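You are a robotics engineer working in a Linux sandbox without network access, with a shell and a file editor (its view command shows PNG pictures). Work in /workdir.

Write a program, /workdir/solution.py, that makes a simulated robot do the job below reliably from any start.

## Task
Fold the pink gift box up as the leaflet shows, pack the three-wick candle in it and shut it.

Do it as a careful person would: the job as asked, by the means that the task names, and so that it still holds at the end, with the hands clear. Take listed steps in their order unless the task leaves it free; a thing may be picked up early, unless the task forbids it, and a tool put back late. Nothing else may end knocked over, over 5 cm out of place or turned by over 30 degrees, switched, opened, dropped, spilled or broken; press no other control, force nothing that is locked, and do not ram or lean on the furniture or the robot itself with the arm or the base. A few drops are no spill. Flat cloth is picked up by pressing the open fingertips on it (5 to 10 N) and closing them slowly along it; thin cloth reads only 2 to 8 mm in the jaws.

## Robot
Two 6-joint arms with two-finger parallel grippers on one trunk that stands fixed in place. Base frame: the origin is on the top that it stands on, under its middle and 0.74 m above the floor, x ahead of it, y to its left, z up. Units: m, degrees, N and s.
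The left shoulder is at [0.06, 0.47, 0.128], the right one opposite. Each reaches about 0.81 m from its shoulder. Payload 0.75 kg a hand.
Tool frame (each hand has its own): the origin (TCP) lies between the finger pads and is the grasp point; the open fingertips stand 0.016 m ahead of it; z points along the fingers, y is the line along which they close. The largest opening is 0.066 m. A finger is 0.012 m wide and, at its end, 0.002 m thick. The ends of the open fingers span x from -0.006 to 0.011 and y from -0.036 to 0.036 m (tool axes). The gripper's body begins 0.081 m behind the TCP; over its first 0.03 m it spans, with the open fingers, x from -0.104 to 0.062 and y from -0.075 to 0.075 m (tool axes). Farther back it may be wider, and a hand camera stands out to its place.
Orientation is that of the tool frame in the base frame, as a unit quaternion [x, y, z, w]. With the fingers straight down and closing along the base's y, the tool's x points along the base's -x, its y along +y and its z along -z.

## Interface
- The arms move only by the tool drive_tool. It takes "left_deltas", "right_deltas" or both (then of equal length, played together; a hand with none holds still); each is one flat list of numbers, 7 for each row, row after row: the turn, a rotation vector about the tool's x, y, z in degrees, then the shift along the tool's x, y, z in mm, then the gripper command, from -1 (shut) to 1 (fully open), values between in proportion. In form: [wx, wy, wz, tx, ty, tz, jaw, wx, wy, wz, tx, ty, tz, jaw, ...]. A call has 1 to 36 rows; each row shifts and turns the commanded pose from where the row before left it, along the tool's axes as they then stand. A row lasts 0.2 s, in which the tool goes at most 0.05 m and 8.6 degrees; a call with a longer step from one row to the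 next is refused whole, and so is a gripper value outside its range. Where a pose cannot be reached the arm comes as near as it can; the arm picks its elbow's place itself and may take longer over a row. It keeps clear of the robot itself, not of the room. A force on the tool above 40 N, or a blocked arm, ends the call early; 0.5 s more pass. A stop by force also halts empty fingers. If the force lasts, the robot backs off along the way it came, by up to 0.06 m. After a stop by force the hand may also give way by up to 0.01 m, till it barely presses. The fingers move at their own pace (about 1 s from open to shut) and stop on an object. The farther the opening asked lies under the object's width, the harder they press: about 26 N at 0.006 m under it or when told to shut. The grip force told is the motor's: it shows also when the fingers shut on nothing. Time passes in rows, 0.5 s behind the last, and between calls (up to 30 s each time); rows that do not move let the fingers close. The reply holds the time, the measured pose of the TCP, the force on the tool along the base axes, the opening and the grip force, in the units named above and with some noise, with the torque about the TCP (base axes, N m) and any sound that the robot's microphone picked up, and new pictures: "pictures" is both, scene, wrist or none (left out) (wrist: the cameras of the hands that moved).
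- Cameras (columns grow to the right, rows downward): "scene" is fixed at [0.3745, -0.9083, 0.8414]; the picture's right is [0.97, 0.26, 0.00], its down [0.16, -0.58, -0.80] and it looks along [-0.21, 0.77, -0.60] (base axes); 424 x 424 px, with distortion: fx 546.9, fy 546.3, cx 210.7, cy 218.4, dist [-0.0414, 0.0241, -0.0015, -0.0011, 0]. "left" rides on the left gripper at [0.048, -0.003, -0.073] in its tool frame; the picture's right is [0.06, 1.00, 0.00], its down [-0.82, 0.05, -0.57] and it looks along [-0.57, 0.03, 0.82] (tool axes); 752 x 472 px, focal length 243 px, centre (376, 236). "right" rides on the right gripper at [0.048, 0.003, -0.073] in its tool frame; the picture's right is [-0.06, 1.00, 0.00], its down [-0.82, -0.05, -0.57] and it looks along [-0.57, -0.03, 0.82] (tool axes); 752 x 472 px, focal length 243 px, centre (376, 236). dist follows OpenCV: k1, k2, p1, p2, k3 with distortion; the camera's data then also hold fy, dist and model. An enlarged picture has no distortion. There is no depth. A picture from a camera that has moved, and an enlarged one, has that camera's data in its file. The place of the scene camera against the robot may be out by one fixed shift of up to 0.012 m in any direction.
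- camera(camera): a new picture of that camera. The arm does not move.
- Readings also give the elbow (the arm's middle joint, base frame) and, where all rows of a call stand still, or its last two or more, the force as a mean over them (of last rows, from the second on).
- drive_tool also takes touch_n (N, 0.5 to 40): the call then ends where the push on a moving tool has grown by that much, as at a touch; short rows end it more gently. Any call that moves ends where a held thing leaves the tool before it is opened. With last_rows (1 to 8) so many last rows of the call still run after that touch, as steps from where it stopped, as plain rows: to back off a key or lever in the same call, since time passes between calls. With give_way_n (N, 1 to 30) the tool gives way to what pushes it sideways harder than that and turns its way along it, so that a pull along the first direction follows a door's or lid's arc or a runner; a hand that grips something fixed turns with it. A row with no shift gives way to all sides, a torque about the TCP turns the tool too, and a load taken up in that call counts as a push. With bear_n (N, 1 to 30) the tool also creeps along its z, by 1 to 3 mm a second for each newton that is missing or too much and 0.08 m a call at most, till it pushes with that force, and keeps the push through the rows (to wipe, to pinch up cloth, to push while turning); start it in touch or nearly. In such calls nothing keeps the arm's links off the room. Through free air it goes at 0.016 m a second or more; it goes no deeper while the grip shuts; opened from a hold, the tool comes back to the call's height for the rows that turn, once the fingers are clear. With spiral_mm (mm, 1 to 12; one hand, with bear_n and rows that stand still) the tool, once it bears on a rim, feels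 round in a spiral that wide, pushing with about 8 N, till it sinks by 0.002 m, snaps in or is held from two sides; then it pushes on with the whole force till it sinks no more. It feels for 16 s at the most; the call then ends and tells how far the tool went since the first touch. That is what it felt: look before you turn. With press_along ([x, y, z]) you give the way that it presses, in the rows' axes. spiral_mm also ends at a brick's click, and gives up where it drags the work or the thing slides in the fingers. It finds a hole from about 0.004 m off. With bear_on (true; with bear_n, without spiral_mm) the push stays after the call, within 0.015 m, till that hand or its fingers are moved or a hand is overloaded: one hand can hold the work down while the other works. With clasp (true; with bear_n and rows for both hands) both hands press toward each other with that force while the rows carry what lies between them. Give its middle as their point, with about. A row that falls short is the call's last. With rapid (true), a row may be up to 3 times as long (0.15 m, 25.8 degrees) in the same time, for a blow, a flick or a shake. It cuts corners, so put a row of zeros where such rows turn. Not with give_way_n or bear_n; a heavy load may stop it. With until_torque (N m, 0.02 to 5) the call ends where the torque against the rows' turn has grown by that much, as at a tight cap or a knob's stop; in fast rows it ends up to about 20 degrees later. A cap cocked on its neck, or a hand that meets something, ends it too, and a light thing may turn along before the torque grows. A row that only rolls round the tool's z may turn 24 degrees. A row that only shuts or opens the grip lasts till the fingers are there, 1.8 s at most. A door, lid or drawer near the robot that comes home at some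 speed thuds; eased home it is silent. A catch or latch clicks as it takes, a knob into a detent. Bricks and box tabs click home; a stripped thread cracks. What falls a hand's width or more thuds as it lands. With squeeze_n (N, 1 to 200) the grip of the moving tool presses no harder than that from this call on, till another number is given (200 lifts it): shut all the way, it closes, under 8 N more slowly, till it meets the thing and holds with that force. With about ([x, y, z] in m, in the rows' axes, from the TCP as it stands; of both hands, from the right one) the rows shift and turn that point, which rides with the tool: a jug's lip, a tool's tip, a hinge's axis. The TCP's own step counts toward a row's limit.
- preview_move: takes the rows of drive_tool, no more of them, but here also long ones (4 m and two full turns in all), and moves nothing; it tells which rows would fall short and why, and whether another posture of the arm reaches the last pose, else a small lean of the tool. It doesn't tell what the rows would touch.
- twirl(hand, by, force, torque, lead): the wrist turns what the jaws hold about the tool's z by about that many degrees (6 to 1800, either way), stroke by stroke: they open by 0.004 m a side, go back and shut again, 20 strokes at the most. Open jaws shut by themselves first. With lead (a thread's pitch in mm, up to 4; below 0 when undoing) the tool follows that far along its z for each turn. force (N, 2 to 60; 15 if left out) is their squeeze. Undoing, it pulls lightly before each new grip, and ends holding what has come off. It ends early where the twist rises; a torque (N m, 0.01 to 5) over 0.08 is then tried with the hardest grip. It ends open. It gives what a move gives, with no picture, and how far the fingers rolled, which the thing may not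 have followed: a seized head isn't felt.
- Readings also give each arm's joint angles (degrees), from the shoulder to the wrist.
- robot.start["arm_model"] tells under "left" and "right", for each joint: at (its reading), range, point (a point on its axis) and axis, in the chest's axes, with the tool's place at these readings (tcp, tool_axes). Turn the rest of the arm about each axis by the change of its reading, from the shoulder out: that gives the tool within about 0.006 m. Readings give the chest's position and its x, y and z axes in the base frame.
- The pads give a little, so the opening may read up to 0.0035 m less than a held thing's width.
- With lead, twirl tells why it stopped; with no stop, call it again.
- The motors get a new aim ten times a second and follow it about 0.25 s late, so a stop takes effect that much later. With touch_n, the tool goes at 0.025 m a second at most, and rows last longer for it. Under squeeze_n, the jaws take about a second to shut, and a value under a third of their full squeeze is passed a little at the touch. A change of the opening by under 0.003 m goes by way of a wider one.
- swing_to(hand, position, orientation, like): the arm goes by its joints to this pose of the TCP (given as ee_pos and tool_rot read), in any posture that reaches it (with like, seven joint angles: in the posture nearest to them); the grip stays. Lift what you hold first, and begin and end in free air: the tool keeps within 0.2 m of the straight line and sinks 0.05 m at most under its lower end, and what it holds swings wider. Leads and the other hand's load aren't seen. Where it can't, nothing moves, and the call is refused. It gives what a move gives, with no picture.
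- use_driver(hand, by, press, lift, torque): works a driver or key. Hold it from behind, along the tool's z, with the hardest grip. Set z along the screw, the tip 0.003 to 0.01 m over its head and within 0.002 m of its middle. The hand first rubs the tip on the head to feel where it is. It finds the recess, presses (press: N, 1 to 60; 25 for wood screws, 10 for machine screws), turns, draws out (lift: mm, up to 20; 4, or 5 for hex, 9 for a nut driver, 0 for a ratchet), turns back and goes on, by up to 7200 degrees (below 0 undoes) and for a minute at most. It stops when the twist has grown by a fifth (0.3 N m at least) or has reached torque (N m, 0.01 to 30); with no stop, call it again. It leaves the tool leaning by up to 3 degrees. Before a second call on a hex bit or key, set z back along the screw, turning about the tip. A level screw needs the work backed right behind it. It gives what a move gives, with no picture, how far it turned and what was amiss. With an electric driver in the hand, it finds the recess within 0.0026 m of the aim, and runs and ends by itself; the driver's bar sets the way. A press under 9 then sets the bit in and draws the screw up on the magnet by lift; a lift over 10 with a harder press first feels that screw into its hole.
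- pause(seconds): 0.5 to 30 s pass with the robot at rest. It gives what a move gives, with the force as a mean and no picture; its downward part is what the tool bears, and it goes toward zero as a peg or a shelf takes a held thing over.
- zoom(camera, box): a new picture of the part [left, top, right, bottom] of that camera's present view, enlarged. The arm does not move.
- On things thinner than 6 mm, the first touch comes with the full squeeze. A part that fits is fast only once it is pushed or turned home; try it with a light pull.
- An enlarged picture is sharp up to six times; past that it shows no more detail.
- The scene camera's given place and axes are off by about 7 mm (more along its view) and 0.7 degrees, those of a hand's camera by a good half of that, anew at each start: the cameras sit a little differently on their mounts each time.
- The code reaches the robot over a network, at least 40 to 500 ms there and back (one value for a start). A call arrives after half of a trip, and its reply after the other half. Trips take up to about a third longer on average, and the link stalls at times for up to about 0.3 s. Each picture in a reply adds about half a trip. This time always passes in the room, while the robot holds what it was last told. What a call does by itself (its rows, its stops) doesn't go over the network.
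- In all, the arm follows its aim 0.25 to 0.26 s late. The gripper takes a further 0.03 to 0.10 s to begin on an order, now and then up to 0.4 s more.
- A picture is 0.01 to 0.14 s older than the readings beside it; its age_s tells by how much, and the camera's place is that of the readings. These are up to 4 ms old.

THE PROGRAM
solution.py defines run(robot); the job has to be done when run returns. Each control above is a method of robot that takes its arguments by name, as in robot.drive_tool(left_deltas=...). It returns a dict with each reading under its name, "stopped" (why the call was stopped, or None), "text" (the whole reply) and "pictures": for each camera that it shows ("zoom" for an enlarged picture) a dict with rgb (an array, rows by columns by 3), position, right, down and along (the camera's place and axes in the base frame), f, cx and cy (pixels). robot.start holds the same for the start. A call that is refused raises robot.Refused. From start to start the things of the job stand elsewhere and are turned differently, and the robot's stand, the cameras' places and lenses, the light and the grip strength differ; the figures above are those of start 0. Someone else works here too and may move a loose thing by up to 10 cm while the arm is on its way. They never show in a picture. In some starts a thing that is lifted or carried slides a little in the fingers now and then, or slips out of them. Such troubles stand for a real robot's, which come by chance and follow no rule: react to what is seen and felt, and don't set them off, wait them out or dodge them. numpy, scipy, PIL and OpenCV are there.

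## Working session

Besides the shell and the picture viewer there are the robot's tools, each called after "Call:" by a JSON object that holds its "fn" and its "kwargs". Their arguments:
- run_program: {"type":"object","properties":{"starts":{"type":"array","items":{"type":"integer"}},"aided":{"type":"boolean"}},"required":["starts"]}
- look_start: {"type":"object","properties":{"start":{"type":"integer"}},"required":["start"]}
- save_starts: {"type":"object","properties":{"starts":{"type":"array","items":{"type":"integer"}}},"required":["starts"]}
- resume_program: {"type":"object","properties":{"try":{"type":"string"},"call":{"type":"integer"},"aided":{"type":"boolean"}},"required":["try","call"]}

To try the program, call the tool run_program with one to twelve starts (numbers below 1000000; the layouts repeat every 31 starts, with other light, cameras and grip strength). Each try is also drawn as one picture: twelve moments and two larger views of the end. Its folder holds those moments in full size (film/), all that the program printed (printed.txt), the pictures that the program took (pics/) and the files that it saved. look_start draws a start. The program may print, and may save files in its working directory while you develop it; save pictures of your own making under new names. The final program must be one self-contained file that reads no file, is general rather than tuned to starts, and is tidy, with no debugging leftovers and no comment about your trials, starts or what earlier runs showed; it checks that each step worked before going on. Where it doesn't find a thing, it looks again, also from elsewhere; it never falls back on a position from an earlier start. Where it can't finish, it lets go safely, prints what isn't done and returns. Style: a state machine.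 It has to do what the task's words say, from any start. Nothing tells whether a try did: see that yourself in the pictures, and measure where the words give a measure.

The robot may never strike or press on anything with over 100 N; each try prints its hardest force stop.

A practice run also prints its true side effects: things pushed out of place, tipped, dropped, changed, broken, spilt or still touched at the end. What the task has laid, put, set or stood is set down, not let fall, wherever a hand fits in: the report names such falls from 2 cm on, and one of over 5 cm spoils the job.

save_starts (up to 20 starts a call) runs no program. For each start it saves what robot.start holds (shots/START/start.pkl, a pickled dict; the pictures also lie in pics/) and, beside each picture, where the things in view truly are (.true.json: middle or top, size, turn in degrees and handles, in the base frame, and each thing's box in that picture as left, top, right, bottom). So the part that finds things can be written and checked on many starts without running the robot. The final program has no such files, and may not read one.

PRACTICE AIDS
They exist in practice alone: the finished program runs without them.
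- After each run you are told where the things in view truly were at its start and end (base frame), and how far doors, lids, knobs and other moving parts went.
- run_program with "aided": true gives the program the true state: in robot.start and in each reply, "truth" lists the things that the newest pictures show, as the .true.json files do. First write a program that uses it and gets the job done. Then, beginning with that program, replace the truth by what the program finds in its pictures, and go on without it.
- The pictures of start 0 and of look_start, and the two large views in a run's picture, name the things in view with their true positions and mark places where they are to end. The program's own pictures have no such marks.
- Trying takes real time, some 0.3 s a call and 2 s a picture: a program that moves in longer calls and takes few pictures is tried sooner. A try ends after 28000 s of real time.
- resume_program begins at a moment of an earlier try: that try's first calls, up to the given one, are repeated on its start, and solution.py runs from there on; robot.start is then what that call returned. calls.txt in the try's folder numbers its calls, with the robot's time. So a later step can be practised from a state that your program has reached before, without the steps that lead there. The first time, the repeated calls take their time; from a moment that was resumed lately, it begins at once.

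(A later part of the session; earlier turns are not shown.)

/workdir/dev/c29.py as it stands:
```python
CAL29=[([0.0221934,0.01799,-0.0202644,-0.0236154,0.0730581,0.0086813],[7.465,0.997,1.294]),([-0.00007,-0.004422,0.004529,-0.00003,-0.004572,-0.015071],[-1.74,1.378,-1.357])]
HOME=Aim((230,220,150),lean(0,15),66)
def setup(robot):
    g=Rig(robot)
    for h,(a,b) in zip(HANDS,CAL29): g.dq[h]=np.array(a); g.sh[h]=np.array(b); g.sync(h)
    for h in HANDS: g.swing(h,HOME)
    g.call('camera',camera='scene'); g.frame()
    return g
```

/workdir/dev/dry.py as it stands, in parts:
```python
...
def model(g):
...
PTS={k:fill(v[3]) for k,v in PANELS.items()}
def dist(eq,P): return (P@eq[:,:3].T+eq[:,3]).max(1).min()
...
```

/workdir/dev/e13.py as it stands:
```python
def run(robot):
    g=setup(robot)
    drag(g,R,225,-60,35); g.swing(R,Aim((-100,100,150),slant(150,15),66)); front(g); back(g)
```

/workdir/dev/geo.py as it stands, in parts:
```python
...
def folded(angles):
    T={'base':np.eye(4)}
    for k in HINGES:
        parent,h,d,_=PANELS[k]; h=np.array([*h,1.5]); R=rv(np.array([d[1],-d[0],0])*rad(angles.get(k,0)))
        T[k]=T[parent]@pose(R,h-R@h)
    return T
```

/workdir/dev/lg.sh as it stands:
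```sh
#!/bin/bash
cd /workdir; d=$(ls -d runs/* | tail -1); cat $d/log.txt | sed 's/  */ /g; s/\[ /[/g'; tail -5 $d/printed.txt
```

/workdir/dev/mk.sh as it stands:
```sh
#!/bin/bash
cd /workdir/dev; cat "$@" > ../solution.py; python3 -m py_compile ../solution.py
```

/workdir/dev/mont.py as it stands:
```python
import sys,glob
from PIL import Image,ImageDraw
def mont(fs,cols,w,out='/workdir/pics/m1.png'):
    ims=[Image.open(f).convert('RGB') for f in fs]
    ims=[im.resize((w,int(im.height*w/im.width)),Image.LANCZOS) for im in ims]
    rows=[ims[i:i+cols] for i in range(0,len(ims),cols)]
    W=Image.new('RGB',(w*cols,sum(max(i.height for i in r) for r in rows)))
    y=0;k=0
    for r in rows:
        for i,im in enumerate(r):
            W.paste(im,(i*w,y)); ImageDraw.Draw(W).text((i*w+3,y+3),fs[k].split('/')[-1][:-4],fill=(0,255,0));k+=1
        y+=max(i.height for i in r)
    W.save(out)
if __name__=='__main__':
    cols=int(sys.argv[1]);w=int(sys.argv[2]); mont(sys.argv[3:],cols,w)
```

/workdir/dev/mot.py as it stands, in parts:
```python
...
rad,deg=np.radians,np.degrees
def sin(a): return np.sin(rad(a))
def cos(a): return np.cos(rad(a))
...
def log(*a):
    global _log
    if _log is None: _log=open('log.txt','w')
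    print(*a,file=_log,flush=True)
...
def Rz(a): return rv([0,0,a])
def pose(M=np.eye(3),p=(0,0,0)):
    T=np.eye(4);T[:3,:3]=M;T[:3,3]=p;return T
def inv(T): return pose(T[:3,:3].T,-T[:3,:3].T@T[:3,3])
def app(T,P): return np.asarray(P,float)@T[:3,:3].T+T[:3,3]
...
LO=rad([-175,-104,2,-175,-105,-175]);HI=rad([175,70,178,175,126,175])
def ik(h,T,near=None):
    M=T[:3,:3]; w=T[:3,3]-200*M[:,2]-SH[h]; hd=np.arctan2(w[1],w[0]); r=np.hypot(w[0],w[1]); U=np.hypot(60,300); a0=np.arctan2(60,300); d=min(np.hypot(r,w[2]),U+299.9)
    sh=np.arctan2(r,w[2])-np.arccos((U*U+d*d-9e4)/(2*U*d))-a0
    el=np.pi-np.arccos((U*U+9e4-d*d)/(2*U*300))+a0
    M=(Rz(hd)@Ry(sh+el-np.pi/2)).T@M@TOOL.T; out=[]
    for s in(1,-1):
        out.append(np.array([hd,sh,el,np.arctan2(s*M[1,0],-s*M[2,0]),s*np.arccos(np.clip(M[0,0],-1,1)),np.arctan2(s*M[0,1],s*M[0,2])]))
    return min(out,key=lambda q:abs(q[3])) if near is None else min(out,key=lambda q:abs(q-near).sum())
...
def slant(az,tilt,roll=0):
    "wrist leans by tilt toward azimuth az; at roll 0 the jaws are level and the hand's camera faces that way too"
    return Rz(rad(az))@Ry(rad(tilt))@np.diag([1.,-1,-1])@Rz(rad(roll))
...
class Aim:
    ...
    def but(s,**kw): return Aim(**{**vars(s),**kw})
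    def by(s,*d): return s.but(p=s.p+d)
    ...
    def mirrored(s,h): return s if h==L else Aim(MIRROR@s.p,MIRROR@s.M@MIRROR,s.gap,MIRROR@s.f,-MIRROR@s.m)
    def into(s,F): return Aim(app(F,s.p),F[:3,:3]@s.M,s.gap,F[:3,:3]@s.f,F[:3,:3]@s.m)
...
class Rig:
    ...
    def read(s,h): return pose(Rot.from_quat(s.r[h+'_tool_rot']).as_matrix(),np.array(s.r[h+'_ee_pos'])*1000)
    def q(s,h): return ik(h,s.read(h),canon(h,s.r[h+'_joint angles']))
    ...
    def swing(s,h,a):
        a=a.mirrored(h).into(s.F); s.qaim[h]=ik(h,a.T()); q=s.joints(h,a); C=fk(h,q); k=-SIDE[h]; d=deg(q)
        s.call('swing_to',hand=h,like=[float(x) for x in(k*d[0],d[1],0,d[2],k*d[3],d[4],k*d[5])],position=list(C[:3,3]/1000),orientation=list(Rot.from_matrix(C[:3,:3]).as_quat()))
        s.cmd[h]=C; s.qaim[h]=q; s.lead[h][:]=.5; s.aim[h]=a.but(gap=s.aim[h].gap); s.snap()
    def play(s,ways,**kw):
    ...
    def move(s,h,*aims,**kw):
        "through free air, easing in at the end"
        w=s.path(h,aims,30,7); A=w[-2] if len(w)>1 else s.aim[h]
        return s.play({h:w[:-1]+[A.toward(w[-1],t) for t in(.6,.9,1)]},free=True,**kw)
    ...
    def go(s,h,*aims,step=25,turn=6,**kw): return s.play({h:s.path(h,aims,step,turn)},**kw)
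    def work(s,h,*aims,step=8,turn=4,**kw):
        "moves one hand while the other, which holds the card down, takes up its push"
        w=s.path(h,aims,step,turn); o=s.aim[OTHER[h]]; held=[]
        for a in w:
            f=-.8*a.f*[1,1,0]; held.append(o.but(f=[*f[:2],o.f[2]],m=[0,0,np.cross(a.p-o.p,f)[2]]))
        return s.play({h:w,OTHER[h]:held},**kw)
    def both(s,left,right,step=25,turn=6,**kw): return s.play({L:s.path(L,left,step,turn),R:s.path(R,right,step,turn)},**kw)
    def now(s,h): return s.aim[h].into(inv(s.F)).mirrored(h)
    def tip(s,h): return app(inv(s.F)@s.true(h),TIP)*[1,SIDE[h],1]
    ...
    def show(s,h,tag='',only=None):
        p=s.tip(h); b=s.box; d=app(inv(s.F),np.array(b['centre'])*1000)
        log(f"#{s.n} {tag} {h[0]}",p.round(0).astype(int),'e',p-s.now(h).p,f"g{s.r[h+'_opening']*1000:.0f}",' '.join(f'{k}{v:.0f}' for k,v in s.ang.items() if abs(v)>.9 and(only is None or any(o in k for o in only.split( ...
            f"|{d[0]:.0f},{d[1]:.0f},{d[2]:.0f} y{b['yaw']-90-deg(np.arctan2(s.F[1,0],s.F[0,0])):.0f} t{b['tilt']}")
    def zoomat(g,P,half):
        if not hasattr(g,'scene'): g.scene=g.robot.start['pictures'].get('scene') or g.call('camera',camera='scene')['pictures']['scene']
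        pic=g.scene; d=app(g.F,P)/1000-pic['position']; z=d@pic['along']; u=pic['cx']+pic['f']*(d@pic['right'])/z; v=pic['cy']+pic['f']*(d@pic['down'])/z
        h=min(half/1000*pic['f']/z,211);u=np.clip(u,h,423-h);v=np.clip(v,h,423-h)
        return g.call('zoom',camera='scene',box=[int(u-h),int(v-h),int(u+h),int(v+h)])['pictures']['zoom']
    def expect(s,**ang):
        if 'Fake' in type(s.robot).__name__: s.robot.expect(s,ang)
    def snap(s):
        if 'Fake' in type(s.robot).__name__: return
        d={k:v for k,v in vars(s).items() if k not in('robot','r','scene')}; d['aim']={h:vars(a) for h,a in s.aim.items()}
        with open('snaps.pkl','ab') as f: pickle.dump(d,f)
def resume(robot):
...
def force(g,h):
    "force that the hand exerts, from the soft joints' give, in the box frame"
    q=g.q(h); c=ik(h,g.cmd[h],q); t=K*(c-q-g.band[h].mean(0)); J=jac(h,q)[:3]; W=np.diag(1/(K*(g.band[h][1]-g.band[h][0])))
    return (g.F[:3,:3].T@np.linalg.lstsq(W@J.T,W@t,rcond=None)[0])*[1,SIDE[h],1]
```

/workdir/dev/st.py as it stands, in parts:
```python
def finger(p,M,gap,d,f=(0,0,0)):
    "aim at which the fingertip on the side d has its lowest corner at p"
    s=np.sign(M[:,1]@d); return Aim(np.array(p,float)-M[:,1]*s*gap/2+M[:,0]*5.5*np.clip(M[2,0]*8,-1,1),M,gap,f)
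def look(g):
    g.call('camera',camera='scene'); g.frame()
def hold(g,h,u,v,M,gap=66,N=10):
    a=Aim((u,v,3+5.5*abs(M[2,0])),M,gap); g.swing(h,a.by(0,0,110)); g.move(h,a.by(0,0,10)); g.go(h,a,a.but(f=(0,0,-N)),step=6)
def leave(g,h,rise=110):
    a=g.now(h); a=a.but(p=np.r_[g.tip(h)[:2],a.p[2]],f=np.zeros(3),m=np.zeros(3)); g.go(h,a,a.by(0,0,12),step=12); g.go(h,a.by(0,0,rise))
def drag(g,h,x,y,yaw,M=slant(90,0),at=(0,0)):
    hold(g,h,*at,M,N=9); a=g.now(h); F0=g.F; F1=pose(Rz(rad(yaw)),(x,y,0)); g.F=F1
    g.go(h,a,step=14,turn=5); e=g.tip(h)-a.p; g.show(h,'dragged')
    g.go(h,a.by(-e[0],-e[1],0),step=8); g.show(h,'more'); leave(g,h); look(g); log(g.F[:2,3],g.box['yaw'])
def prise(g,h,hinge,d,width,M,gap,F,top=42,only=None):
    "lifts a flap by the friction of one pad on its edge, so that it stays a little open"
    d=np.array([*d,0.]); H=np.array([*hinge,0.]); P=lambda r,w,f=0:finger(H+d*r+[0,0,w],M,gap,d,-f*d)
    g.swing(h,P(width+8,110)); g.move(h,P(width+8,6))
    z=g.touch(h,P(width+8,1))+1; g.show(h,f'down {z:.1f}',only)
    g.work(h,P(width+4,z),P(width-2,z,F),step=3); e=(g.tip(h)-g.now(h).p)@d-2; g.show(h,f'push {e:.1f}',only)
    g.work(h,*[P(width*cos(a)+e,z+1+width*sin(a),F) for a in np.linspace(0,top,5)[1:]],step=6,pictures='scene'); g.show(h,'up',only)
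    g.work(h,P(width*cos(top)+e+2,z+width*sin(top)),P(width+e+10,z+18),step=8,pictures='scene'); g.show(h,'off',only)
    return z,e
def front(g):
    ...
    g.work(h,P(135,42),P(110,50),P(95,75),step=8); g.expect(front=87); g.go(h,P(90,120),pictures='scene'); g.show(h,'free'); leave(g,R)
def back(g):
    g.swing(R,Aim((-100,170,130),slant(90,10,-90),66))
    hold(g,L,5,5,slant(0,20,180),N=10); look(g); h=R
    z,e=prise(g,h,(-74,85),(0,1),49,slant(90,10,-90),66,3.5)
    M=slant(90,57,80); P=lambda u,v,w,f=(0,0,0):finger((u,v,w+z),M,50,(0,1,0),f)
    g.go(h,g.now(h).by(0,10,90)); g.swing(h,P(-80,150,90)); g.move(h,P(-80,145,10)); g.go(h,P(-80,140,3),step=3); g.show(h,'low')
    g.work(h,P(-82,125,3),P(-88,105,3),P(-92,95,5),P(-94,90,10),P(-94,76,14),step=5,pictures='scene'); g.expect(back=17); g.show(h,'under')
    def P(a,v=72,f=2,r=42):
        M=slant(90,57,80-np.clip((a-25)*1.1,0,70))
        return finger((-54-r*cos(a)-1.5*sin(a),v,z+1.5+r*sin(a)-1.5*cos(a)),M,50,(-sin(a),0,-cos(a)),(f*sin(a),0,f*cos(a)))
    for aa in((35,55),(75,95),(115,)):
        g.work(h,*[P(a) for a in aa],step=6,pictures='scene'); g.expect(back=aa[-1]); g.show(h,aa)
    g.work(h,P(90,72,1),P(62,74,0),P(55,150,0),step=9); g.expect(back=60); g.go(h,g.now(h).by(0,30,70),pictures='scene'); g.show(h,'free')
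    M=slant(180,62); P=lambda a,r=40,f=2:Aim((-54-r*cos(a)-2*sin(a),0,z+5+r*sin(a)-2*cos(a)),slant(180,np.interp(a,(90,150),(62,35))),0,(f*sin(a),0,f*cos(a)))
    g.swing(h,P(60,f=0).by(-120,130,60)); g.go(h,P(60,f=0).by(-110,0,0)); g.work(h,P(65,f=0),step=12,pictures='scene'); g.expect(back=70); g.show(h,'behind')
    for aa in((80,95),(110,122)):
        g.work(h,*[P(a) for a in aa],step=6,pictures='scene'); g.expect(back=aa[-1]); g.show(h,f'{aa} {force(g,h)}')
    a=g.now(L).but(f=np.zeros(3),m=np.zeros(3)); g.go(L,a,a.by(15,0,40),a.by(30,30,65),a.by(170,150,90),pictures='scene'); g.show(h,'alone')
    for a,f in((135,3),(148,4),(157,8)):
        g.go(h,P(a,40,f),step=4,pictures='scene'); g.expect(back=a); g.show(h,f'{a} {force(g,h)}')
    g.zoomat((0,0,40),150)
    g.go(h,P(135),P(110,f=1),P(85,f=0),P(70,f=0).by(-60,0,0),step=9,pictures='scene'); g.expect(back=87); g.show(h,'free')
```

```bash
cd /workdir/dev; cat > srch.py <<'EOF'
import sys; sys.argv=sys.argv[:1]; __name__='x'
exec(open('/workdir/dev/dry.py').read())
def clear(h,F,a,ang,other=None,skip=(),deep=4):
    "dict of margins (mm or deg) of an aim given in the box frame for the left hand"
    T=a.mirrored(h).into(F).T(); q=ik(h,T); d=deg(q); o={}
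    o['lim']=deg(np.minimum(q-LO,HI-q)).min()-8; o['elb']=152-d[2]; o['str']=d[2]-40; o['sing']=abs(d[4])-14; o['q4']=100-abs(d[3])
    Mo=model(a.gap); B=folded(ang); P={p:app(inv(T)@F@B[p],Q) for p,Q in PTS.items() if p not in skip}
    for k,(V,eq,S,_) in Mo.items():
        W=app(T,S); o[k+'/mast']=(np.hypot(W[:,0],W[:,1])-np.where(W[:,2]<90,55,30)).min()-20
        if k[0]!='f': o[k+'/table']=app(T,V)[:,2].min()-12
        for p,Q in P.items():
            if k[0]=='f': o['shank/'+p]=min(o.get('shank/'+p,99),3*(dist(eq,np.vstack([Q[Q[:,2]<deep],[999,0,0]]))-1.5))
            else: o[k+'/'+p]=dist(eq,Q)-6
    if other is not None:
        D=inv(T)@other.mirrored(OTHER[h]).into(F).T()
        for k,(_,eq,_,_) in Mo.items():
            for b,(_,_,S,_) in model(other.gap).items(): o[k+'/o'+b]=dist(eq,app(D,S))-10
    return o,d
def search(h,F,cases,azs,tilts,rolls,other=None,top=5,**kw):
    out=[]
    for az,t,r in itertools.product(azs,tilts,rolls):
        w={}
        for mk,ang in cases:
            o,d=clear(h,F,mk(slant(az,t,r)),ang,other,**kw)
            for k,v in o.items(): w[k]=min(v,w.get(k,1e9))
        s=sorted(w.items(),key=lambda x:x[1])[:3]; out.append((s[0][1]+.2*min(s[1][1],5)+.1*min(s[2][1],5),az,t,r,s,d))
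    out.sort(key=lambda x:-x[0])
    for sc,az,t,r,s,d in out[:top]: print((az,t,r),' '.join(f'{k}={v:.0f}' for k,v in s),d.round().astype(int))
def station(x,y,yaw): return pose(Rz(rad(yaw)),(x,y,0))
EOF
cat > t.py <<'EOF'
exec(open('srch.py').read())
hd=Aim((5,5,5),slant(0,20,180),66)
for F in(station(225,-60,35),station(225,-30,45)):
  for a0 in(62,):
    cases=[(lambda M,a=a:Aim((-54-38*cos(a)-5*sin(a),66,1.5+38*sin(a)-5*cos(a)),M,0),dict(front=87,back=a)) for a in(a0,)]
    search(R,F,cases,range(100,181,15),(45,55,62,68),range(-150,181,30),hd); print()
EOF
time python3 t.py
```

```text
(175, 62, -30) elb=-3 rail/lid=3 shank/lid=4 [ 91   6 155  62 -51  11]
(175, 68, -30) elb=-4 cam/table=2 rail/table=7 [ 93  11 156  58 -61  19]
(175, 55, -30) rail/lid=-5 shank/lid=-4 rail/tuck=-1 [ 88   1 153  69 -40  -1]
(175, 62, -120) rail/wingR=-5 rail/table=-4 elb=-4 [ 91   7 156  61 -52 103]
(160, 55, -30) elb=-6 shank/lid=-4 shank/back=-2 [ 76  -3 158  33 -32  13]

(175, 62, -30) elb=-1 rail/lid=3 shank/lid=4 [ 79   7 153  37 -45  16]
(145, 62, -30) shank/back=-2 elb=-1 shank/bearR=-1 [ 50   7 153 -38 -45  44]
(145, 68, -30) elb=-3 cam/table=2 shank/back=2 [ 49  12 155 -35 -57  38]
(175, 68, -30) elb=-3 cam/table=2 rail/table=7 [ 80  12 155  34 -57  22]
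(160, 62, -30) elb=-4 shank/lid=3 shank/back=7 [ 64   5 156  -1 -43  30]

real	0m9.326s
user	0m9.230s
sys	0m0.180s
```

```bash
cd /workdir/dev; cat > t.py <<'EOF'
exec(open('srch.py').read())
hd=Aim((5,5,5),slant(0,20,180),66)
F=station(228,-10,48)
for azs in((105,120,130),(145,160,175)):
  for a0 in(62,):
    cases=[(lambda M,a=a:Aim((-54-36*cos(a)-5*sin(a),68,1.5+36*sin(a)-5*cos(a)),M,0),dict(front=87,back=a)) for a in(a0,)]
    search(R,F,cases,azs,(50,56,62,68),range(-165,181,15),hd,top=4); print()
for az,t,r in((90,10,-90),(90,57,-90),(90,50,-130),(90,45,-165),(110,45,-165)):
    print(az,t,r,clear(R,F,Aim((-70,72,30),slant(az,t,r),50),{})[1].round())
EOF
time python3 t.py
```

```text
(130, 68, 45) rail/table=-7 shank/wingR=-2 rail/wingR=-2 [ 40  17 142 -67 -59 -25]
(130, 68, -45) rail/table=-7 shank/bearR=-4 shank/back=-4 [ 39  18 141 -68 -59  66]
(130, 68, -30) shank/bearR=-10 shank/back=-8 shank/wingR=-1 [ 39  18 141 -68 -59  51]
(130, 62, 135) d405/table=-11 shank/back=-4 shank/lid=-4 [  41   14  142  -71  -51 -109]

(175, 62, -30) elb=2 rail/lid=2 shank/lid=3 [ 75   9 150  29 -43  19]
(160, 62, -15) elb=1 shank/back=5 shank/lid=5 [ 62   8 151  -8 -41  18]
(160, 62, -30) elb=1 shank/lid=3 shank/back=4 [ 61   8 151  -9 -41  34]
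(145, 68, -30) cam/table=-0 elb=3 shank/back=3 [ 48  15 149 -41 -55  41]

90 10 -90 [ 59.  16. 106.  12.  57.   4.]
90 57 -90 [ 38.  27. 110.  60.  73. -45.]
90 50 -130 [ 40.  24. 110.  55.  68.  -1.]
90 45 -165 [ 41.  22. 111.  51.  65.  38.]
110 45 -165 [ 42.  15. 124.  63.  50.  42.]
real	0m7.114s
user	0m7.152s
sys	0m0.136s
```

```bash
cd /workdir/dev; python3 - <<'EOF'
s=open('st.py').read()
s=s[:s.index('def back')]+'''def back(g):
    g.swing(R,Aim((-100,170,130),slant(90,10,-90),66))
    hold(g,L,5,15,slant(0,22,180),N=10); look(g); h=R
    z,e=prise(g,h,(-74,85),(0,1),49,slant(90,10,-90),66,3.5,top=34)
    M=slant(90,55,-90); P=lambda u,v,w,f=(0,0,0):finger((u,v,w+z),M,50,(0,1,0),f)
    g.move(h,P(-80,148,25),P(-80,145,8)); g.go(h,P(-80,140,3),step=3); g.show(h,'low')
    g.work(h,P(-82,125,3),P(-88,105,3),P(-92,95,5),P(-94,90,10),P(-94,76,14),step=5,pictures='scene'); g.expect(back=17); g.show(h,'under')
    def P(a,v=72,f=2,r=42):
        M=slant(np.interp(a,(60,110),(90,105)),np.interp(a,(25,90),(55,45)),-90-np.clip((a-25)*1.1,0,70))
        return finger((-54-r*cos(a)-1.5*sin(a),v,z+1.5+r*sin(a)-1.5*cos(a)),M,50,(-sin(a),0,-cos(a)),(f*sin(a),0,f*cos(a)))
    for aa in((35,55),(75,95),(115,)):
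        g.work(h,*[P(a) for a in aa],step=6,pictures='scene'); g.expect(back=aa[-1]); g.show(h,aa)
    g.work(h,P(90,72,1),P(62,74,0),P(58,150,0).by(0,0,10),step=9); g.expect(back=60); g.go(h,g.now(h).by(0,40,50),pictures='scene'); g.show(h,'free')
    P=lambda a,r=38,f=2:Aim((-54-r*cos(a)-3*sin(a),66,z+5+r*sin(a)-2*cos(a)),slant(160,np.interp(a,(90,150),(62,56)),-20),0,(f*sin(a),0,f*cos(a)))
    g.swing(h,P(60,f=0).by(-50,130,60)); g.go(h,P(60,f=0).by(-50,50,5)); g.work(h,P(60,f=0).by(-25,0,0),P(65,f=0),step=12,pictures='scene'); g.expect(back=68); g.show(h,'behind')
    for aa in((80,95),(110,122)):
        g.work(h,*[P(a) for a in aa],step=6,pictures='scene'); g.expect(back=aa[-1]); g.show(h,f'{aa} {force(g,h)}')
    g.go(h,g.now(h).but(f=np.array([.5,0,-3])))
    a=g.now(L).but(f=np.zeros(3),m=np.zeros(3)); g.go(L,a,a.by(10,0,22),a.by(28,0,48),a.by(50,0,68),a.by(170,60,90),step=15,pictures='scene'); g.show(h,'alone')
    for a,f in((135,3),(148,4),(157,8)):
        g.go(h,P(a,38,f).but(f=np.array([.3,0,-f])),step=4,pictures='scene'); g.expect(back=a); g.show(h,f'{a} {force(g,h)}')
    g.zoomat((0,0,40),150)
    g.go(h,P(135),P(110,f=1),P(85,f=0),P(70,f=0).by(-40,40,0),step=9,pictures='scene'); g.expect(back=87); g.show(h,'free')
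'''
open('st.py','w').write(s)
EOF
sed -i 's/225,-60,35/228,-10,48/' e13.py
./mk.sh mot.py geo.py c29.py st.py e13.py; python3 dry.py q
```

```text
  swing left [-51. -19. 123.  -9.  60. -46.]
  swing right [ 48. -17. 121.  11.  66.  45.]
  swing right [ 70.  27.  70.   0.  83. -19.]
  swing right [ 58.  -7. 111.   6.  62. -21.]
  swing right [  75.    6.  107.  -18.   44. -142.]
  swing left [-61.   8. 101.  -4.  50. -17.]
#27 line 233 front Lf-/Rf-=14 l:shank/front=-4
#28 line 234 front Lf-/Rf-=12
#29 line 235 front Lf-/Rf-=14
  swing right [ 44.   2. 103.  10.  75.  -6.]
  swing left [ -64.   20.   84.  -21.   65. -104.]
#36 line 210 hold l:shank/front=0
  swing right [53.  8. 99. 10. 73.  3.]
#39 line 220 prise l:shank/front=0
#40 line 124 touch l:shank/front=0
#41 line 222 prise l:shank/front=0
#42 line 223 prise l:shank/front=0
#43 line 224 prise l:shank/front=0
#44 line 241 back l:shank/front=0
#45 line 241 back l:shank/front=0
#46 line 242 back l:shank/front=0
#47 line 247 back l:shank/front=0
#48 line 247 back l:shank/front=0 r:rail/wingR=7
#49 line 247 back l:shank/front=0 r:shank/back=-4 r:cam/lid=5 r:shank/lid=-5 r:shank/bearR=-3 r:rail/wingR=-4 r:cam/wingR=-9 r:shank/wingR=-6
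#50 line 248 back l:shank/front=0 l:cam/lid=-12
#51 line 248 back l:shank/front=0
  swing right [ 20. -15. 155. -78. -42.  67.]
#53 line 250 back r:elbow=-162 l:shank/front=0
#54 line 250 back r:elbow=-161 l:shank/front=0 r:shank/back=-4 r:shank/lid=-5 r:shank/wingR=-5
#55 line 252 back l:shank/front=0 r:shank/back=-6 r:shank/lid=-8 r:shank/bearR=0 r:shank/wingR=-9
#56 line 252 back l:shank/front=0 r:shank/back=-6 r:shank/lid=-5 r:shank/bearR=-0 r:shank/wingR=-5
#57 line 253 back l:shank/front=0 l:cam/lid=-10 l:motor/lid=1 l:motor/tuck=-2 l:wrist/tuck=1
#63 line 258 back r:elbow=-159
calls 63 time 133
```

```bash
cd /workdir/dev; sed -i 's/np.interp(a,(60,110),(90,105)),np.interp(a,(25,90),(55,45))/np.interp(a,(60,110),(90,97)),55/' st.py
./mk.sh mot.py geo.py c29.py st.py e13.py; python3 dry.py | grep -v 'l:shank/front=0$'
```

```text
#27 line 233 front Lf-/Rf-=14 l:shank/front=-4
#28 line 234 front Lf-/Rf-=12
#29 line 235 front Lf-/Rf-=14
#49 line 247 back Lrail/Rf+=15 l:shank/front=0 r:shank/back=-3 r:shank/lid=-2 r:shank/bearR=-4 r:rail/wingR=7 r:cam/wingR=-7 r:shank/wingR=-6
#50 line 248 back l:shank/front=0 l:cam/lid=-12
#54 line 250 back r:elbow=-161 l:shank/front=0 r:shank/back=-4 r:shank/lid=-5 r:shank/wingR=-5
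#55 line 252 back l:shank/front=0 r:shank/back=-6 r:shank/lid=-8 r:shank/bearR=0 r:shank/wingR=-9
#56 line 252 back l:shank/front=0 r:shank/back=-6 r:shank/lid=-5 r:shank/bearR=-0 r:shank/wingR=-5
#57 line 253 back l:shank/front=0 l:cam/lid=-10 l:motor/lid=1 l:motor/tuck=-2 l:wrist/tuck=1
#63 line 258 back r:elbow=-159
calls 63 time 133
```

Call:
{"fn": "run_program", "kwargs": {"starts": [29], "aided": true}}

```text
start 29: the program ran to its end; ended at 133 s after 65 calls; force stops 0; side effects: none; picture: runs/028_start29/film.png
truly, at the start (base frame, m): pink gift box middle [0.222, -0.014, 0.002], turned 89.0 degrees; three-wick candle middle [0.108, 0.269, 0.017], turned 28.0 degrees; pink gift box inside top [0.218, -0.014, 0.003], turned 89.0 degrees; pink gift box left front ear middle [0.3, -0.123, 0.002], turned to -0.0 degrees (shut 90.0, open 0.0); pink gift box front wall middle [0.302, -0.014, 0.002], turned to 0.0 degrees (shut 90.0, open 0.0); pink gift box left outer wall middle [0.22, -0.129, 0.002], turned to -0.0 degrees (shut 90.0, open 0.0); pink gift box left wall top middle [0.22, -0.158, 0.002], turned to 0.0 degrees (shut 90.0, open 0.0); pink gift box right front ear middle [0.302, 0.094, 0.002], turned to -0.0 degrees (shut 90.0, open 0.0); pink gift box left inner wall middle [0.22, -0.188, 0.002], turned to 0.0 degrees (shut 90.0, open 0.0); pink gift box left back ear middle [0.141, -0.121, 0.002], turned to 0.0 degrees (shut 90.0, open 0.0); pink gift box right outer wall middle [0.223, 0.101, 0.002], turned to -0.0 degrees (shut 90.0, open 0.0); pink gift box back wall middle [0.141, -0.013, 0.002], turned to -0.0 degrees (shut 90.0, open 0.0); pink gift box right inner wall middle [0.223, 0.161, 0.002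], turned to 0.0 degrees (shut 90.0, open 0.0); pink gift box right wall top middle [0.223, 0.131, 0.002], turned to 0.0 degrees (shut 90.0, open 0.0); pink gift box right back ear middle [0.143, 0.096, 0.002], turned to 0.0 degrees (shut 90.0, open 0.0); pink gift box left lid wing middle [0.06, -0.108, 0.002], turned to 0.0 degrees (shut 90.0, open 0.0)
truly, at the end (base frame, m): pink gift box middle [0.163, 0.029, 0.002], turned 90.0 degrees; three-wick candle middle [0.108, 0.269, 0.017], turned 28.0 degrees; pink gift box inside top [0.159, 0.029, 0.003], turned 90.0 degrees; pink gift box left back ear middle [0.084, -0.075, 0.014], turned to 33.0 degrees (shut 90.0, open 0.0); pink gift box left outer wall middle [0.163, -0.086, 0.002], turned to 0.0 degrees (shut 90.0, open 0.0); pink gift box left wall top middle [0.163, -0.115, 0.002], turned to 0.0 degrees (shut 90.0, open 0.0); pink gift box back wall middle [0.083, 0.029, 0.002], turned to 0.0 degrees (shut 90.0, open 0.0); pink gift box left inner wall middle [0.163, -0.145, 0.002], turned to 0.0 degrees (shut 90.0, open 0.0); pink gift box lid middle [0.004, 0.029, 0.002], turned to -0.1 degrees (shut 90.0, open 0.0); pink gift box left front ear middle [0.243, -0.079, 0.002], turned to 0.2 degrees (shut 90.0, open 0.0); pink gift box front wall middle [0.243, 0.03, 0.002], turned to 0.0 degrees (shut 90.0, open 0.0); pink gift box right front ear middle [0.242, 0.138, 0.002], turned to 0.1 degrees (shut 90.0, open 0.0); pink gift box tuck flap middle [-0.071, 0.029, 0.002], turned to 0.0 degrees (shut 90.0, open 0.0); pink gift box right back ear middle [0.084, 0.138, 0.002], turned to 0.1 degrees (shut 90.0, open 0.0); pink gift box right outer wall middle [0.163, 0.144, 0.002], turned to 0.6 degrees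 (shut 90.0, open 0.0); pink gift box right lid wing middle [0.003, 0.125, 0.002], turned to 0.1 degrees (shut 90.0, open 0.0)
truly, parts that move: pink gift box left front ear turns from 90 (shut) to 0 (open) degrees: -0 at the start, -0 to 0.2 on the way, 0.2 at the end; pink gift box front wall turns from 90 (shut) to 0 (open) degrees: 0 at the start, -0.1 to 11.7 on the way, 0 at the end; pink gift box left outer wall turns from 90 (shut) to 0 (open) degrees: -0 at the start, -0 to 1.2 on the way, 0 at the end; pink gift box left wall top turns from 90 (shut) to 0 (open) degrees: 0 at the start, 0 to 0 on the way, 0 at the end; pink gift box right front ear turns from 90 (shut) to 0 (open) degrees: -0 at the start, -0 to 0.1 on the way, 0.1 at the end; pink gift box left inner wall turns from 90 (shut) to 0 (open) degrees: 0 at the start, 0 to 0 on the way, 0 at the end; pink gift box left back ear turns from 90 (shut) to 0 (open) degrees: 0 at the start, 0 to 44.2 on the way, 33 at the end; pink gift box right outer wall turns from 90 (shut) to 0 (open) degrees: -0 at the start, -0 to 1.2 on the way, 0.6 at the end
```

```bash
cd /workdir/dev; ./lg.sh
```

```text
#7 dragged r [0 9 2] e [-0.5 8.6 -1.3] g65 |7,14,2 y-46 t0
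#8 more r [2 -1 1] e [1.3 7.7 -1.6] g66 |9,24,2 y-46 t0
[216. 12.] 92.0
#20 down -3.3 l [92 23 2] e [-1. 3.5 -0.3] g43 |0,0,2 y0 t0
#21 push -35.3 l [49 8 4] e [-33.3 -11.6 2.3] g45 |-39,-8,2 y0 t0
#22 up l [23 17 8] e [-12.6 -2.5 -29.8] g43 |-57,5,2 y4 t0
#23 off l [47 18 16] e [-12.6 -2. -3.4] g44 |-57,5,2 y4 t0
#25 under l [74 16 13] e [-11.3 -3.1 1.5] g40 |-57,5,2 y4 t0
#26 (20, 40, 60) [1.7 -0.3 1.8] l [37 11 53] e [-23.6 -8.6 7.7] g40 |-57,5,2 y4 t0
#27 (80, 100, 120) [1.7 -1.1 0.5] l [1 14 54] e [-19.6 -5.6 7.1] g40 |-57,5,2 y4 t0
#28 (135, 150) [0.9 -1. -0.3] l [-4 16 40] e [-9.5 -4. 7.6] g40 |-57,5,2 y4 t0
#29 press [-1.3 -0.3 -3. ] l [-5 20 31] e [-7.3 -0.1 2.7] g39 |-57,5,2 y4 t0
#31 free l [33 19 138] e [-7. -0.7 6.2] g40 |-57,5,2 y4 t0
#42 down -1.9 r [-74 114 4] e [-0.4 4.5 0. ] g66 |0,-0,2 y-0 t0
#43 push -5.0 r [-76 96 5] e [-1.9 -3. 1.3] g66 |4,2,2 y-3 t0
#44 up r [-77 86 32] e [-2.8 -2.2 -0.4] g66 bearR33 |5,3,2 y-4 t0
#45 off r [-75 108 19] e [-0.5 1.7 -3.2] g66 bearR12 |5,3,2 y-4 t0
#47 low r [-80 124 23] e [-0.2 -2.1 1.5] g50 bearR12 |5,3,2 y-4 t0
#48 under r [-95 64 31] e [-0.9 2.7 -1.6] g50 front4 bearR32 |5,3,6 y-5 t4
#49 (35, 55) r [-69 64 41] e [0.8 5.8 -11.9] g51 outerL1 front12 outerR1 bearR40 back-6 lid-8 |6,4,13 y-5 t12
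#50 (75, 95) r [-20 71 52] e [9.5 4.8 -1.3] g50 outerL1 outerR1 bearR44 lid-8 |6,7,2 y-6 t0
#51 (115,) r [-5 70 49] e [9.7 2.8 -0.5] g50 outerL1 outerR1 bearR44 lid-8 |6,7,2 y-6 t0
#53 free r [-68 177 114] e [-0.7 0.3 0. ] g50 outerL1 outerR1 bearR40 lid-8 |6,7,2 y-6 t0
#56 behind r [-79 68 32] e [-6.3 1.6 -4.9] g0 outerR1 bearR40 |6,7,2 y-6 t0
#57 (80, 95) [0.4 -0.4 -0.2] r [-45 74 36] e [9.1 8.4 -5.5] g0 outerR1 bearR40 |6,7,2 y-6 t0
#58 (110, 122) [0.4 0. -0.4] r [-30 72 30] e [6.6 5.9 -6.3] g0 outerR1 bearR40 |6,7,2 y-6 t0
#60 alone r [-36 73 27] e [0.6 7.4 -9.7] g0 bearR40 |3,7,2 y-7 t0
#61 135 [1. -0.6 -1. ] r [-32 72 23] e [-2.7 6.1 -8.5] g0 bearR40 |3,7,2 y-7 t0
#62 148 [0.9 -0.4 -1.2] r [-26 74 15] e [-3. 7.7 -10.4] g0 bearR40 |5,12,2 y-6 t0
#63 157 [1.2 -1.4 -3. ] r [-25 78 5] e [-4.9 11.8 -15.1] g0 bearR40 |5,14,2 y-6 t0
#65 free r [-49 66 41] e [60.4 -40.3 2.8] g0 bearR40 |5,13,2 y-6 t0
```

```bash
cd /workdir/dev; cat > fo.py <<'EOF'
"fo.py try hand first last: commanded minus measured from the snaps"
import sys,pickle,glob
exec(open('mot.py').read())
d=glob.glob(f'/workdir/runs/{sys.argv[1]}*')[0]; print(open(d+'/calls.txt').read()[:700])
EOF
python3 fo.py 028; ls ../runs/028_start29/pics | head -30; python3 mont.py 4 320 ../runs/028_start29/film/0[0-7]*.png
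```

```text
1 1.8 s swing_to
2 4.1 s swing_to
3 4.4 s camera
4 6.4 s swing_to
5 8.4 s drive_tool
6 10.6 s drive_tool
7 13.4 s drive_tool
8 14.6 s drive_tool
9 16.6 s drive_tool
10 18.2 s drive_tool
11 18.6 s camera
12 21.3 s swing_to
13 24.1 s swing_to
14 25.8 s drive_tool
15 26.7 s drive_tool
16 27.0 s camera
17 29.1 s swing_to
18 31.6 s drive_tool
19 32.9 s drive_tool
20 34.1 s drive_tool
21 36.1 s drive_tool
22 38.9 s drive_tool
23 40.4 s drive_tool
24 43.2 s drive_tool
25 45.6 s drive_tool
26 48.0 s drive_tool
27 50.1 s drive_tool
28 51.8 s drive_tool
29 53.5 s drive_tool
30 56.7 s drive_tool
31 57.9 s drive_tool
32 60.0 s drive_tool
33 61.6 s drive_tool
34 64.7 s swing_to
35 66.9 s swing_to
36 68.9
000_left.json
000_left.png
000_right.json
000_right.png
000_scene.json
000_scene.png
003_scene.json
003_scene.png
013_scene.json
013_scene.png
019_scene.json
019_scene.png
026_scene.json
026_scene.png
027_scene.json
027_scene.png
029_scene.json
029_scene.png
030_scene.json
030_scene.png
031_scene.json
031_scene.png
032_scene.json
032_scene.png
033_scene.json
033_scene.png
035_scene.json
035_scene.png
044_scene.json
044_scene.png
```

View /workdir/pics/m1.png

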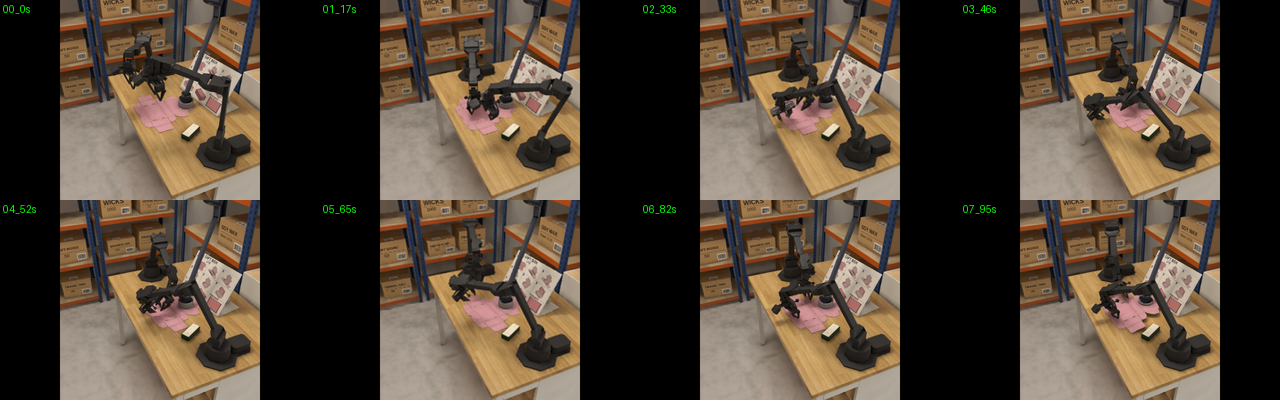

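```bash
cd /workdir/dev; python3 - <<'EOF'
s=open('st.py').read()
a=s.index('def drag'); b=s.index('def prise')
s=s[:a]+'''def yaw(F): return deg(np.arctan2(F[1,0],F[0,0]))
def drag(g,x,y,turn):
    a=Aim((10,62,3.5),slant(90,18,90),0); F0=g.F
    for h in HANDS: g.swing(h,a.by(0,30,120))
    g.both([a.by(0,0,12)],[a.by(0,0,12)]); a=a.but(f=np.array([0,0,-7.])); g.both([a],[a],step=6)
    n=int(max(abs(turn-yaw(F0))/3,np.hypot(*(F0[:2,3]-(x,y)))/10,1))+1
    Fs=[pose(Rz(rad(yaw(F0)+(turn-yaw(F0))*t)),F0[:3,3]+t*((x,y,0)-F0[:3,3])) for t in np.linspace(0,1,n+1)[1:]]
    g.F=Fs[-1]; g.play({h:[a.mirrored(h).into(F) for F in Fs] for h in HANDS}); g.show(L,'dragged'); g.show(R)
    w=[a.by(*((a.p-g.tip(h))*[1,1,0])) for h in HANDS]; g.both(w[:1],w[1:],step=5); g.show(L,'more'); g.show(R)
    w=[a.but(p=np.r_[g.tip(h)[:2],3],f=np.zeros(3)) for h in HANDS]; g.both(*[[b,b.by(0,0,14)] for b in w],step=12); g.both(*[[b.by(0,40,120)] for b in w]); look(g); log(g.F[:2,3],yaw(g.F))
'''+s[b:]
open('st.py','w').write(s)
s=open('mot.py').read()
s=s.replace("d['aim']={h:vars(a) for h,a in s.aim.items()}\n","d['aim']={h:vars(a) for h,a in s.aim.items()}; d['qs']={h:s.q(h) for h in HANDS}\n")
open('mot.py','w').write(s)
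EOF
cat > e13.py <<'EOF'
def run(robot):
    g=setup(robot)
    drag(g,228,-10,48)
    if abs(yaw(g.F)-48)>9: return
    front(g)
    if g.ang.get('front',87)>60: back(g)
EOF
./mk.sh mot.py geo.py c29.py st.py e13.py; python3 dry.py q| grep -v 'l:shank/front=0$' | head -12
```

```text
  swing left [-51. -19. 123.  -9.  60. -46.]
  swing right [ 48. -17. 121.  11.  66.  45.]
  swing left [-65.   3. 106.  -8.  51. 120.]
  swing right [  60.   -0.  109.   11.   56. -124.]
#8 line 267 run r:lim5=-4 r:jump=-358
#9 line 221 drag r:lim5=-1
#10 line 222 drag r:lim5=-2
#11 line 222 drag r:lim5=-3 l:d405/mast=9
  swing right [  75.    6.  107.  -18.   44. -142.]
  swing left [-61.   8. 101.  -4.  50. -17.]
#27 line 239 front Lf-/Rf-=14 l:shank/front=-4
#28 line 240 front Lf-/Rf-=12
```

```bash
cd /workdir/dev; sed -i 's/slant(90,18,90),0)/slant(90,18,-90),0)/' st.py
./mk.sh mot.py geo.py c29.py st.py e13.py; python3 dry.py q| grep -v 'l:shank/front=0$' | head -7
```

```text
  swing left [-51. -19. 123.  -9.  60. -46.]
  swing right [ 48. -17. 121.  11.  66.  45.]
  swing left [-64.   3. 105.  -9.  52. -59.]
  swing right [ 59.   1. 108.  11.  56.  55.]
  swing right [  75.    6.  107.  -18.   44. -142.]
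  swing left [-61.   8. 101.  -4.  50. -17.]
#27 line 239 front Lf-/Rf-=14 l:shank/front=-4
```

Call:
{"fn": "run_program", "kwargs": {"starts": [29], "aided": true}}

```text
start 29: the program ran to its end; ended at 21 s after 12 calls; force stops 0; side effects: none; picture: runs/029_start29/film.png
truly, at the start (base frame, m): pink gift box middle [0.222, -0.014, 0.002], turned 89.0 degrees; three-wick candle middle [0.108, 0.269, 0.017], turned 28.0 degrees; pink gift box inside top [0.218, -0.014, 0.003], turned 89.0 degrees; pink gift box left front ear middle [0.3, -0.123, 0.002], turned to -0.0 degrees (shut 90.0, open 0.0); pink gift box front wall middle [0.302, -0.014, 0.002], turned to 0.0 degrees (shut 90.0, open 0.0); pink gift box left outer wall middle [0.22, -0.129, 0.002], turned to -0.0 degrees (shut 90.0, open 0.0); pink gift box left wall top middle [0.22, -0.158, 0.002], turned to 0.0 degrees (shut 90.0, open 0.0); pink gift box right front ear middle [0.302, 0.094, 0.002], turned to -0.0 degrees (shut 90.0, open 0.0); pink gift box left inner wall middle [0.22, -0.188, 0.002], turned to 0.0 degrees (shut 90.0, open 0.0); pink gift box left back ear middle [0.141, -0.121, 0.002], turned to 0.0 degrees (shut 90.0, open 0.0); pink gift box right outer wall middle [0.223, 0.101, 0.002], turned to -0.0 degrees (shut 90.0, open 0.0); pink gift box back wall middle [0.141, -0.013, 0.002], turned to -0.0 degrees (shut 90.0, open 0.0); pink gift box right inner wall middle [0.223, 0.161, 0.002], turned to 0.0 degrees (shut 90.0, open 0.0); pink gift box right wall top middle [0.223, 0.131, 0.002], turned to 0.0 degrees (shut 90.0, open 0.0); pink gift box right back ear middle [0.143, 0.096, 0.002], turned to 0.0 degrees (shut 90.0, open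 0.0); pink gift box left lid wing middle [0.06, -0.108, 0.002], turned to 0.0 degrees (shut 90.0, open 0.0)
truly, at the end (base frame, m): pink gift box middle [0.232, -0.002, 0.002], turned 113.0 degrees; three-wick candle middle [0.108, 0.269, 0.017], turned 28.0 degrees; pink gift box inside top [0.229, -0.004, 0.003], turned 113.0 degrees; pink gift box left front ear middle [0.348, -0.071, 0.002], turned to 0.1 degrees (shut 90.0, open 0.0); pink gift box left outer wall middle [0.278, -0.108, 0.002], turned to 0.4 degrees (shut 90.0, open 0.0); pink gift box right back ear middle [0.117, 0.066, 0.002], turned to 0.1 degrees (shut 90.0, open 0.0); pink gift box right outer wall middle [0.187, 0.104, 0.002], turned to 0.2 degrees (shut 90.0, open 0.0); pink gift box left wall top middle [0.289, -0.135, 0.002], turned to -0.0 degrees (shut 90.0, open 0.0); pink gift box right wall top middle [0.175, 0.131, 0.002], turned to -0.0 degrees (shut 90.0, open 0.0); pink gift box left inner wall middle [0.301, -0.162, 0.002], turned to -0.0 degrees (shut 90.0, open 0.0); pink gift box right inner wall middle [0.164, 0.158, 0.002], turned to -0.0 degrees (shut 90.0, open 0.0); pink gift box front wall middle [0.306, 0.03, 0.002], turned to 0.2 degrees (shut 90.0, open 0.0); pink gift box back wall middle [0.158, -0.034, 0.002], turned to -0.0 degrees (shut 90.0, open 0.0); pink gift box right front ear middle [0.262, 0.129, 0.002], turned to 0.1 degrees (shut 90.0, open 0.0); pink gift box right lid wing middle [0.047, 0.023, 0.002], turned to 0.0 degrees (shut 90.0, open 0.0); pink gift box left back ear middle [0.202, -0.133, 0.002], turned to 0.1 degrees (shut 90.0, open 0.0)
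truly, parts that move: pink gift box left front ear turns from 90 (shut) to 0 (open) degrees: -0 at the start, -0 to 0.1 on the way, 0.1 at the end; pink gift box front wall turns from 90 (shut) to 0 (open) degrees: 0 at the start, 0 to 0.2 on the way, 0.2 at the end; pink gift box left outer wall turns from 90 (shut) to 0 (open) degrees: -0 at the start, -0 to 0.4 on the way, 0.4 at the end; pink gift box left wall top turns from 90 (shut) to 0 (open) degrees: 0 at the start, 0 to 0 on the way, -0 at the end; pink gift box right front ear turns from 90 (shut) to 0 (open) degrees: -0 at the start, -0 to 0.1 on the way, 0.1 at the end; pink gift box left inner wall turns from 90 (shut) to 0 (open) degrees: 0 at the start, 0 to 0 on the way, -0 at the end; pink gift box left back ear turns from 90 (shut) to 0 (open) degrees: 0 at the start, 0 to 0.1 on the way, 0.1 at the end; pink gift box right outer wall turns from 90 (shut) to 0 (open) degrees: -0 at the start, -0 to 0.2 on the way, 0.2 at the end
```

```bash
cd /workdir/dev; ./lg.sh
```

```text
#8 dragged l [19 64 1] e [8.5 1.6 -2.8] g0 |9,2,2 y-27 t0
#8 r [6 68 2] e [-3.8 6. -1.4] g0 |9,2,2 y-27 t0
#9 more l [10 62 1] e [8.7 1.7 -2.8] g0 |9,2,2 y-25 t0
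#9 r [11 67 2] e [-3.2 10.7 -1.4] g0 |9,2,2 y-25 t0
[232. -2.] 23.0
```

```bash
cd /workdir/dev; cat > e14.py <<'EOF'
def run(robot):
    g=setup(robot); h=R; s=-1
    for name,M,gap,N in(('vert open',slant(0,0),66,8),('closed inplane',slant(90,18,-90),0,8),('closed level',slant(90,18,0),0,8),('open level',slant(90,25,0),30,8),('open level',slant(90,25,0),30,15),('vert closed',slant(90,0),0,8)):
        a=Aim((0,0,3+5.5*abs(M[2,0])),M,gap); g.move(h,a.by(0,0,10)); a=a.but(f=np.array([0,0,-N])); g.go(h,a,step=5); look(g); p0=g.tip(h)
        a=g.now(h); g.go(h,a.by(s*45,0,0),step=8,pictures='scene'); g.show(h,f'{name} hand {g.tip(h)-p0} f {force(g,h)}')
        leave(g,h,25); look(g); s=-s
EOF
./mk.sh mot.py geo.py c29.py st.py e14.py; python3 dry.py
```

```text
ROW TOO LONG 39
calls 45 time 70
```

Call:
{"fn": "run_program", "kwargs": {"starts": [29], "aided": true}}

```text
start 29: the program ran to its end; ended at 73 s after 45 calls; force stops 0; side effects: none; picture: runs/030_start29/film.png
truly, at the start (base frame, m): pink gift box middle [0.222, -0.014, 0.002], turned 89.0 degrees; three-wick candle middle [0.108, 0.269, 0.017], turned 28.0 degrees; pink gift box inside top [0.218, -0.014, 0.003], turned 89.0 degrees; pink gift box left front ear middle [0.3, -0.123, 0.002], turned to -0.0 degrees (shut 90.0, open 0.0); pink gift box front wall middle [0.302, -0.014, 0.002], turned to 0.0 degrees (shut 90.0, open 0.0); pink gift box left outer wall middle [0.22, -0.129, 0.002], turned to -0.0 degrees (shut 90.0, open 0.0); pink gift box left wall top middle [0.22, -0.158, 0.002], turned to 0.0 degrees (shut 90.0, open 0.0); pink gift box right front ear middle [0.302, 0.094, 0.002], turned to -0.0 degrees (shut 90.0, open 0.0); pink gift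 box left inner wall middle [0.22, -0.188, 0.002], turned to 0.0 degrees (shut 90.0, open 0.0); pink gift box left back ear middle [0.141, -0.121, 0.002], turned to 0.0 degrees (shut 90.0, open 0.0); pink gift box right outer wall middle [0.223, 0.101, 0.002], turned to -0.0 degrees (shut 90.0, open 0.0); pink gift box back wall middle [0.141, -0.013, 0.002], turned to -0.0 degrees (shut 90.0, open 0.0); pink gift box right inner wall middle [0.223, 0.161, 0.002], turned to 0.0 degrees (shut 90.0, open 0.0); pink gift box right wall top middle [0.223, 0.131, 0.002], turned to 0.0 degrees (shut 90.0, open 0.0); pink gift box right back ear middle [0.143, 0.096, 0.002], turned to 0.0 degrees (shut 90.0, open 0.0); pink gift box left lid wing middle [0.06, -0.108, 0.002], turned to 0.0 degrees (shut 90.0, open 0.0)
truly, at the end (base frame, m): pink gift box middle [0.232, -0.005, 0.002], turned 86.0 degrees; three-wick candle middle [0.108, 0.269, 0.017], turned 28.0 degrees; pink gift box inside top [0.228, -0.005, 0.003], turned 86.0 degrees; pink gift box front wall middle [0.312, -0.011, 0.002], turned to 0.2 degrees (shut 90.0, open 0.0); pink gift box back wall middle [0.152, 0.0, 0.002], turned to 0.0 degrees (shut 90.0, open 0.0); pink gift box left outer wall middle [0.224, -0.12, 0.002], turned to 0.0 degrees (shut 90.0, open 0.0); pink gift box right outer wall middle [0.241, 0.109, 0.002], turned to 0.1 degrees (shut 90.0, open 0.0); pink gift box left front ear middle [0.303, -0.119, 0.002], turned to 0.0 degrees (shut 90.0, open 0.0); pink gift box right front ear middle [0.319, 0.097, 0.002], turned to 0.0 degrees (shut 90.0, open 0.0); pink gift box right back ear middle [0.161, 0.109, 0.002], turned to 0.0 degrees (shut 90.0, open 0.0); pink gift box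 left wall top middle [0.222, -0.15, 0.002], turned to 0.0 degrees (shut 90.0, open 0.0); pink gift box right wall top middle [0.243, 0.139, 0.002], turned to 0.0 degrees (shut 90.0, open 0.0); pink gift box lid middle [0.073, 0.006, 0.002], turned to -0.0 degrees (shut 90.0, open 0.0); pink gift box right inner wall middle [0.245, 0.168, 0.002], turned to 0.0 degrees (shut 90.0, open 0.0); pink gift box left inner wall middle [0.22, -0.179, 0.002], turned to 0.0 degrees (shut 90.0, open 0.0); pink gift box right lid wing middle [0.079, 0.102, 0.002], turned to 0.1 degrees (shut 90.0, open 0.0)
truly, parts that move: pink gift box left front ear turns from 90 (shut) to 0 (open) degrees: -0 at the start, -0 to -0 on the way, 0 at the end; pink gift box front wall turns from 90 (shut) to 0 (open) degrees: 0 at the start, 0 to 0.2 on the way, 0.2 at the end; pink gift box left outer wall turns from 90 (shut) to 0 (open) degrees: -0 at the start, -0 to 0.6 on the way, 0 at the end; pink gift box left wall top turns from 90 (shut) to 0 (open) degrees: 0 at the start, 0 to 0 on the way, 0 at the end; pink gift box right front ear turns from 90 (shut) to 0 (open) degrees: -0 at the start, -0 to -0 on the way, 0 at the end; pink gift box left inner wall turns from 90 (shut) to 0 (open) degrees: 0 at the start, 0 to 0 on the way, 0 at the end; pink gift box left back ear turns from 90 (shut) to 0 (open) degrees: 0 at the start, 0 to 0 on the way, 0 at the end; pink gift box right outer wall turns from 90 (shut) to 0 (open) degrees: -0 at the start, -0 to 0.2 on the way, 0.1 at the end
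```

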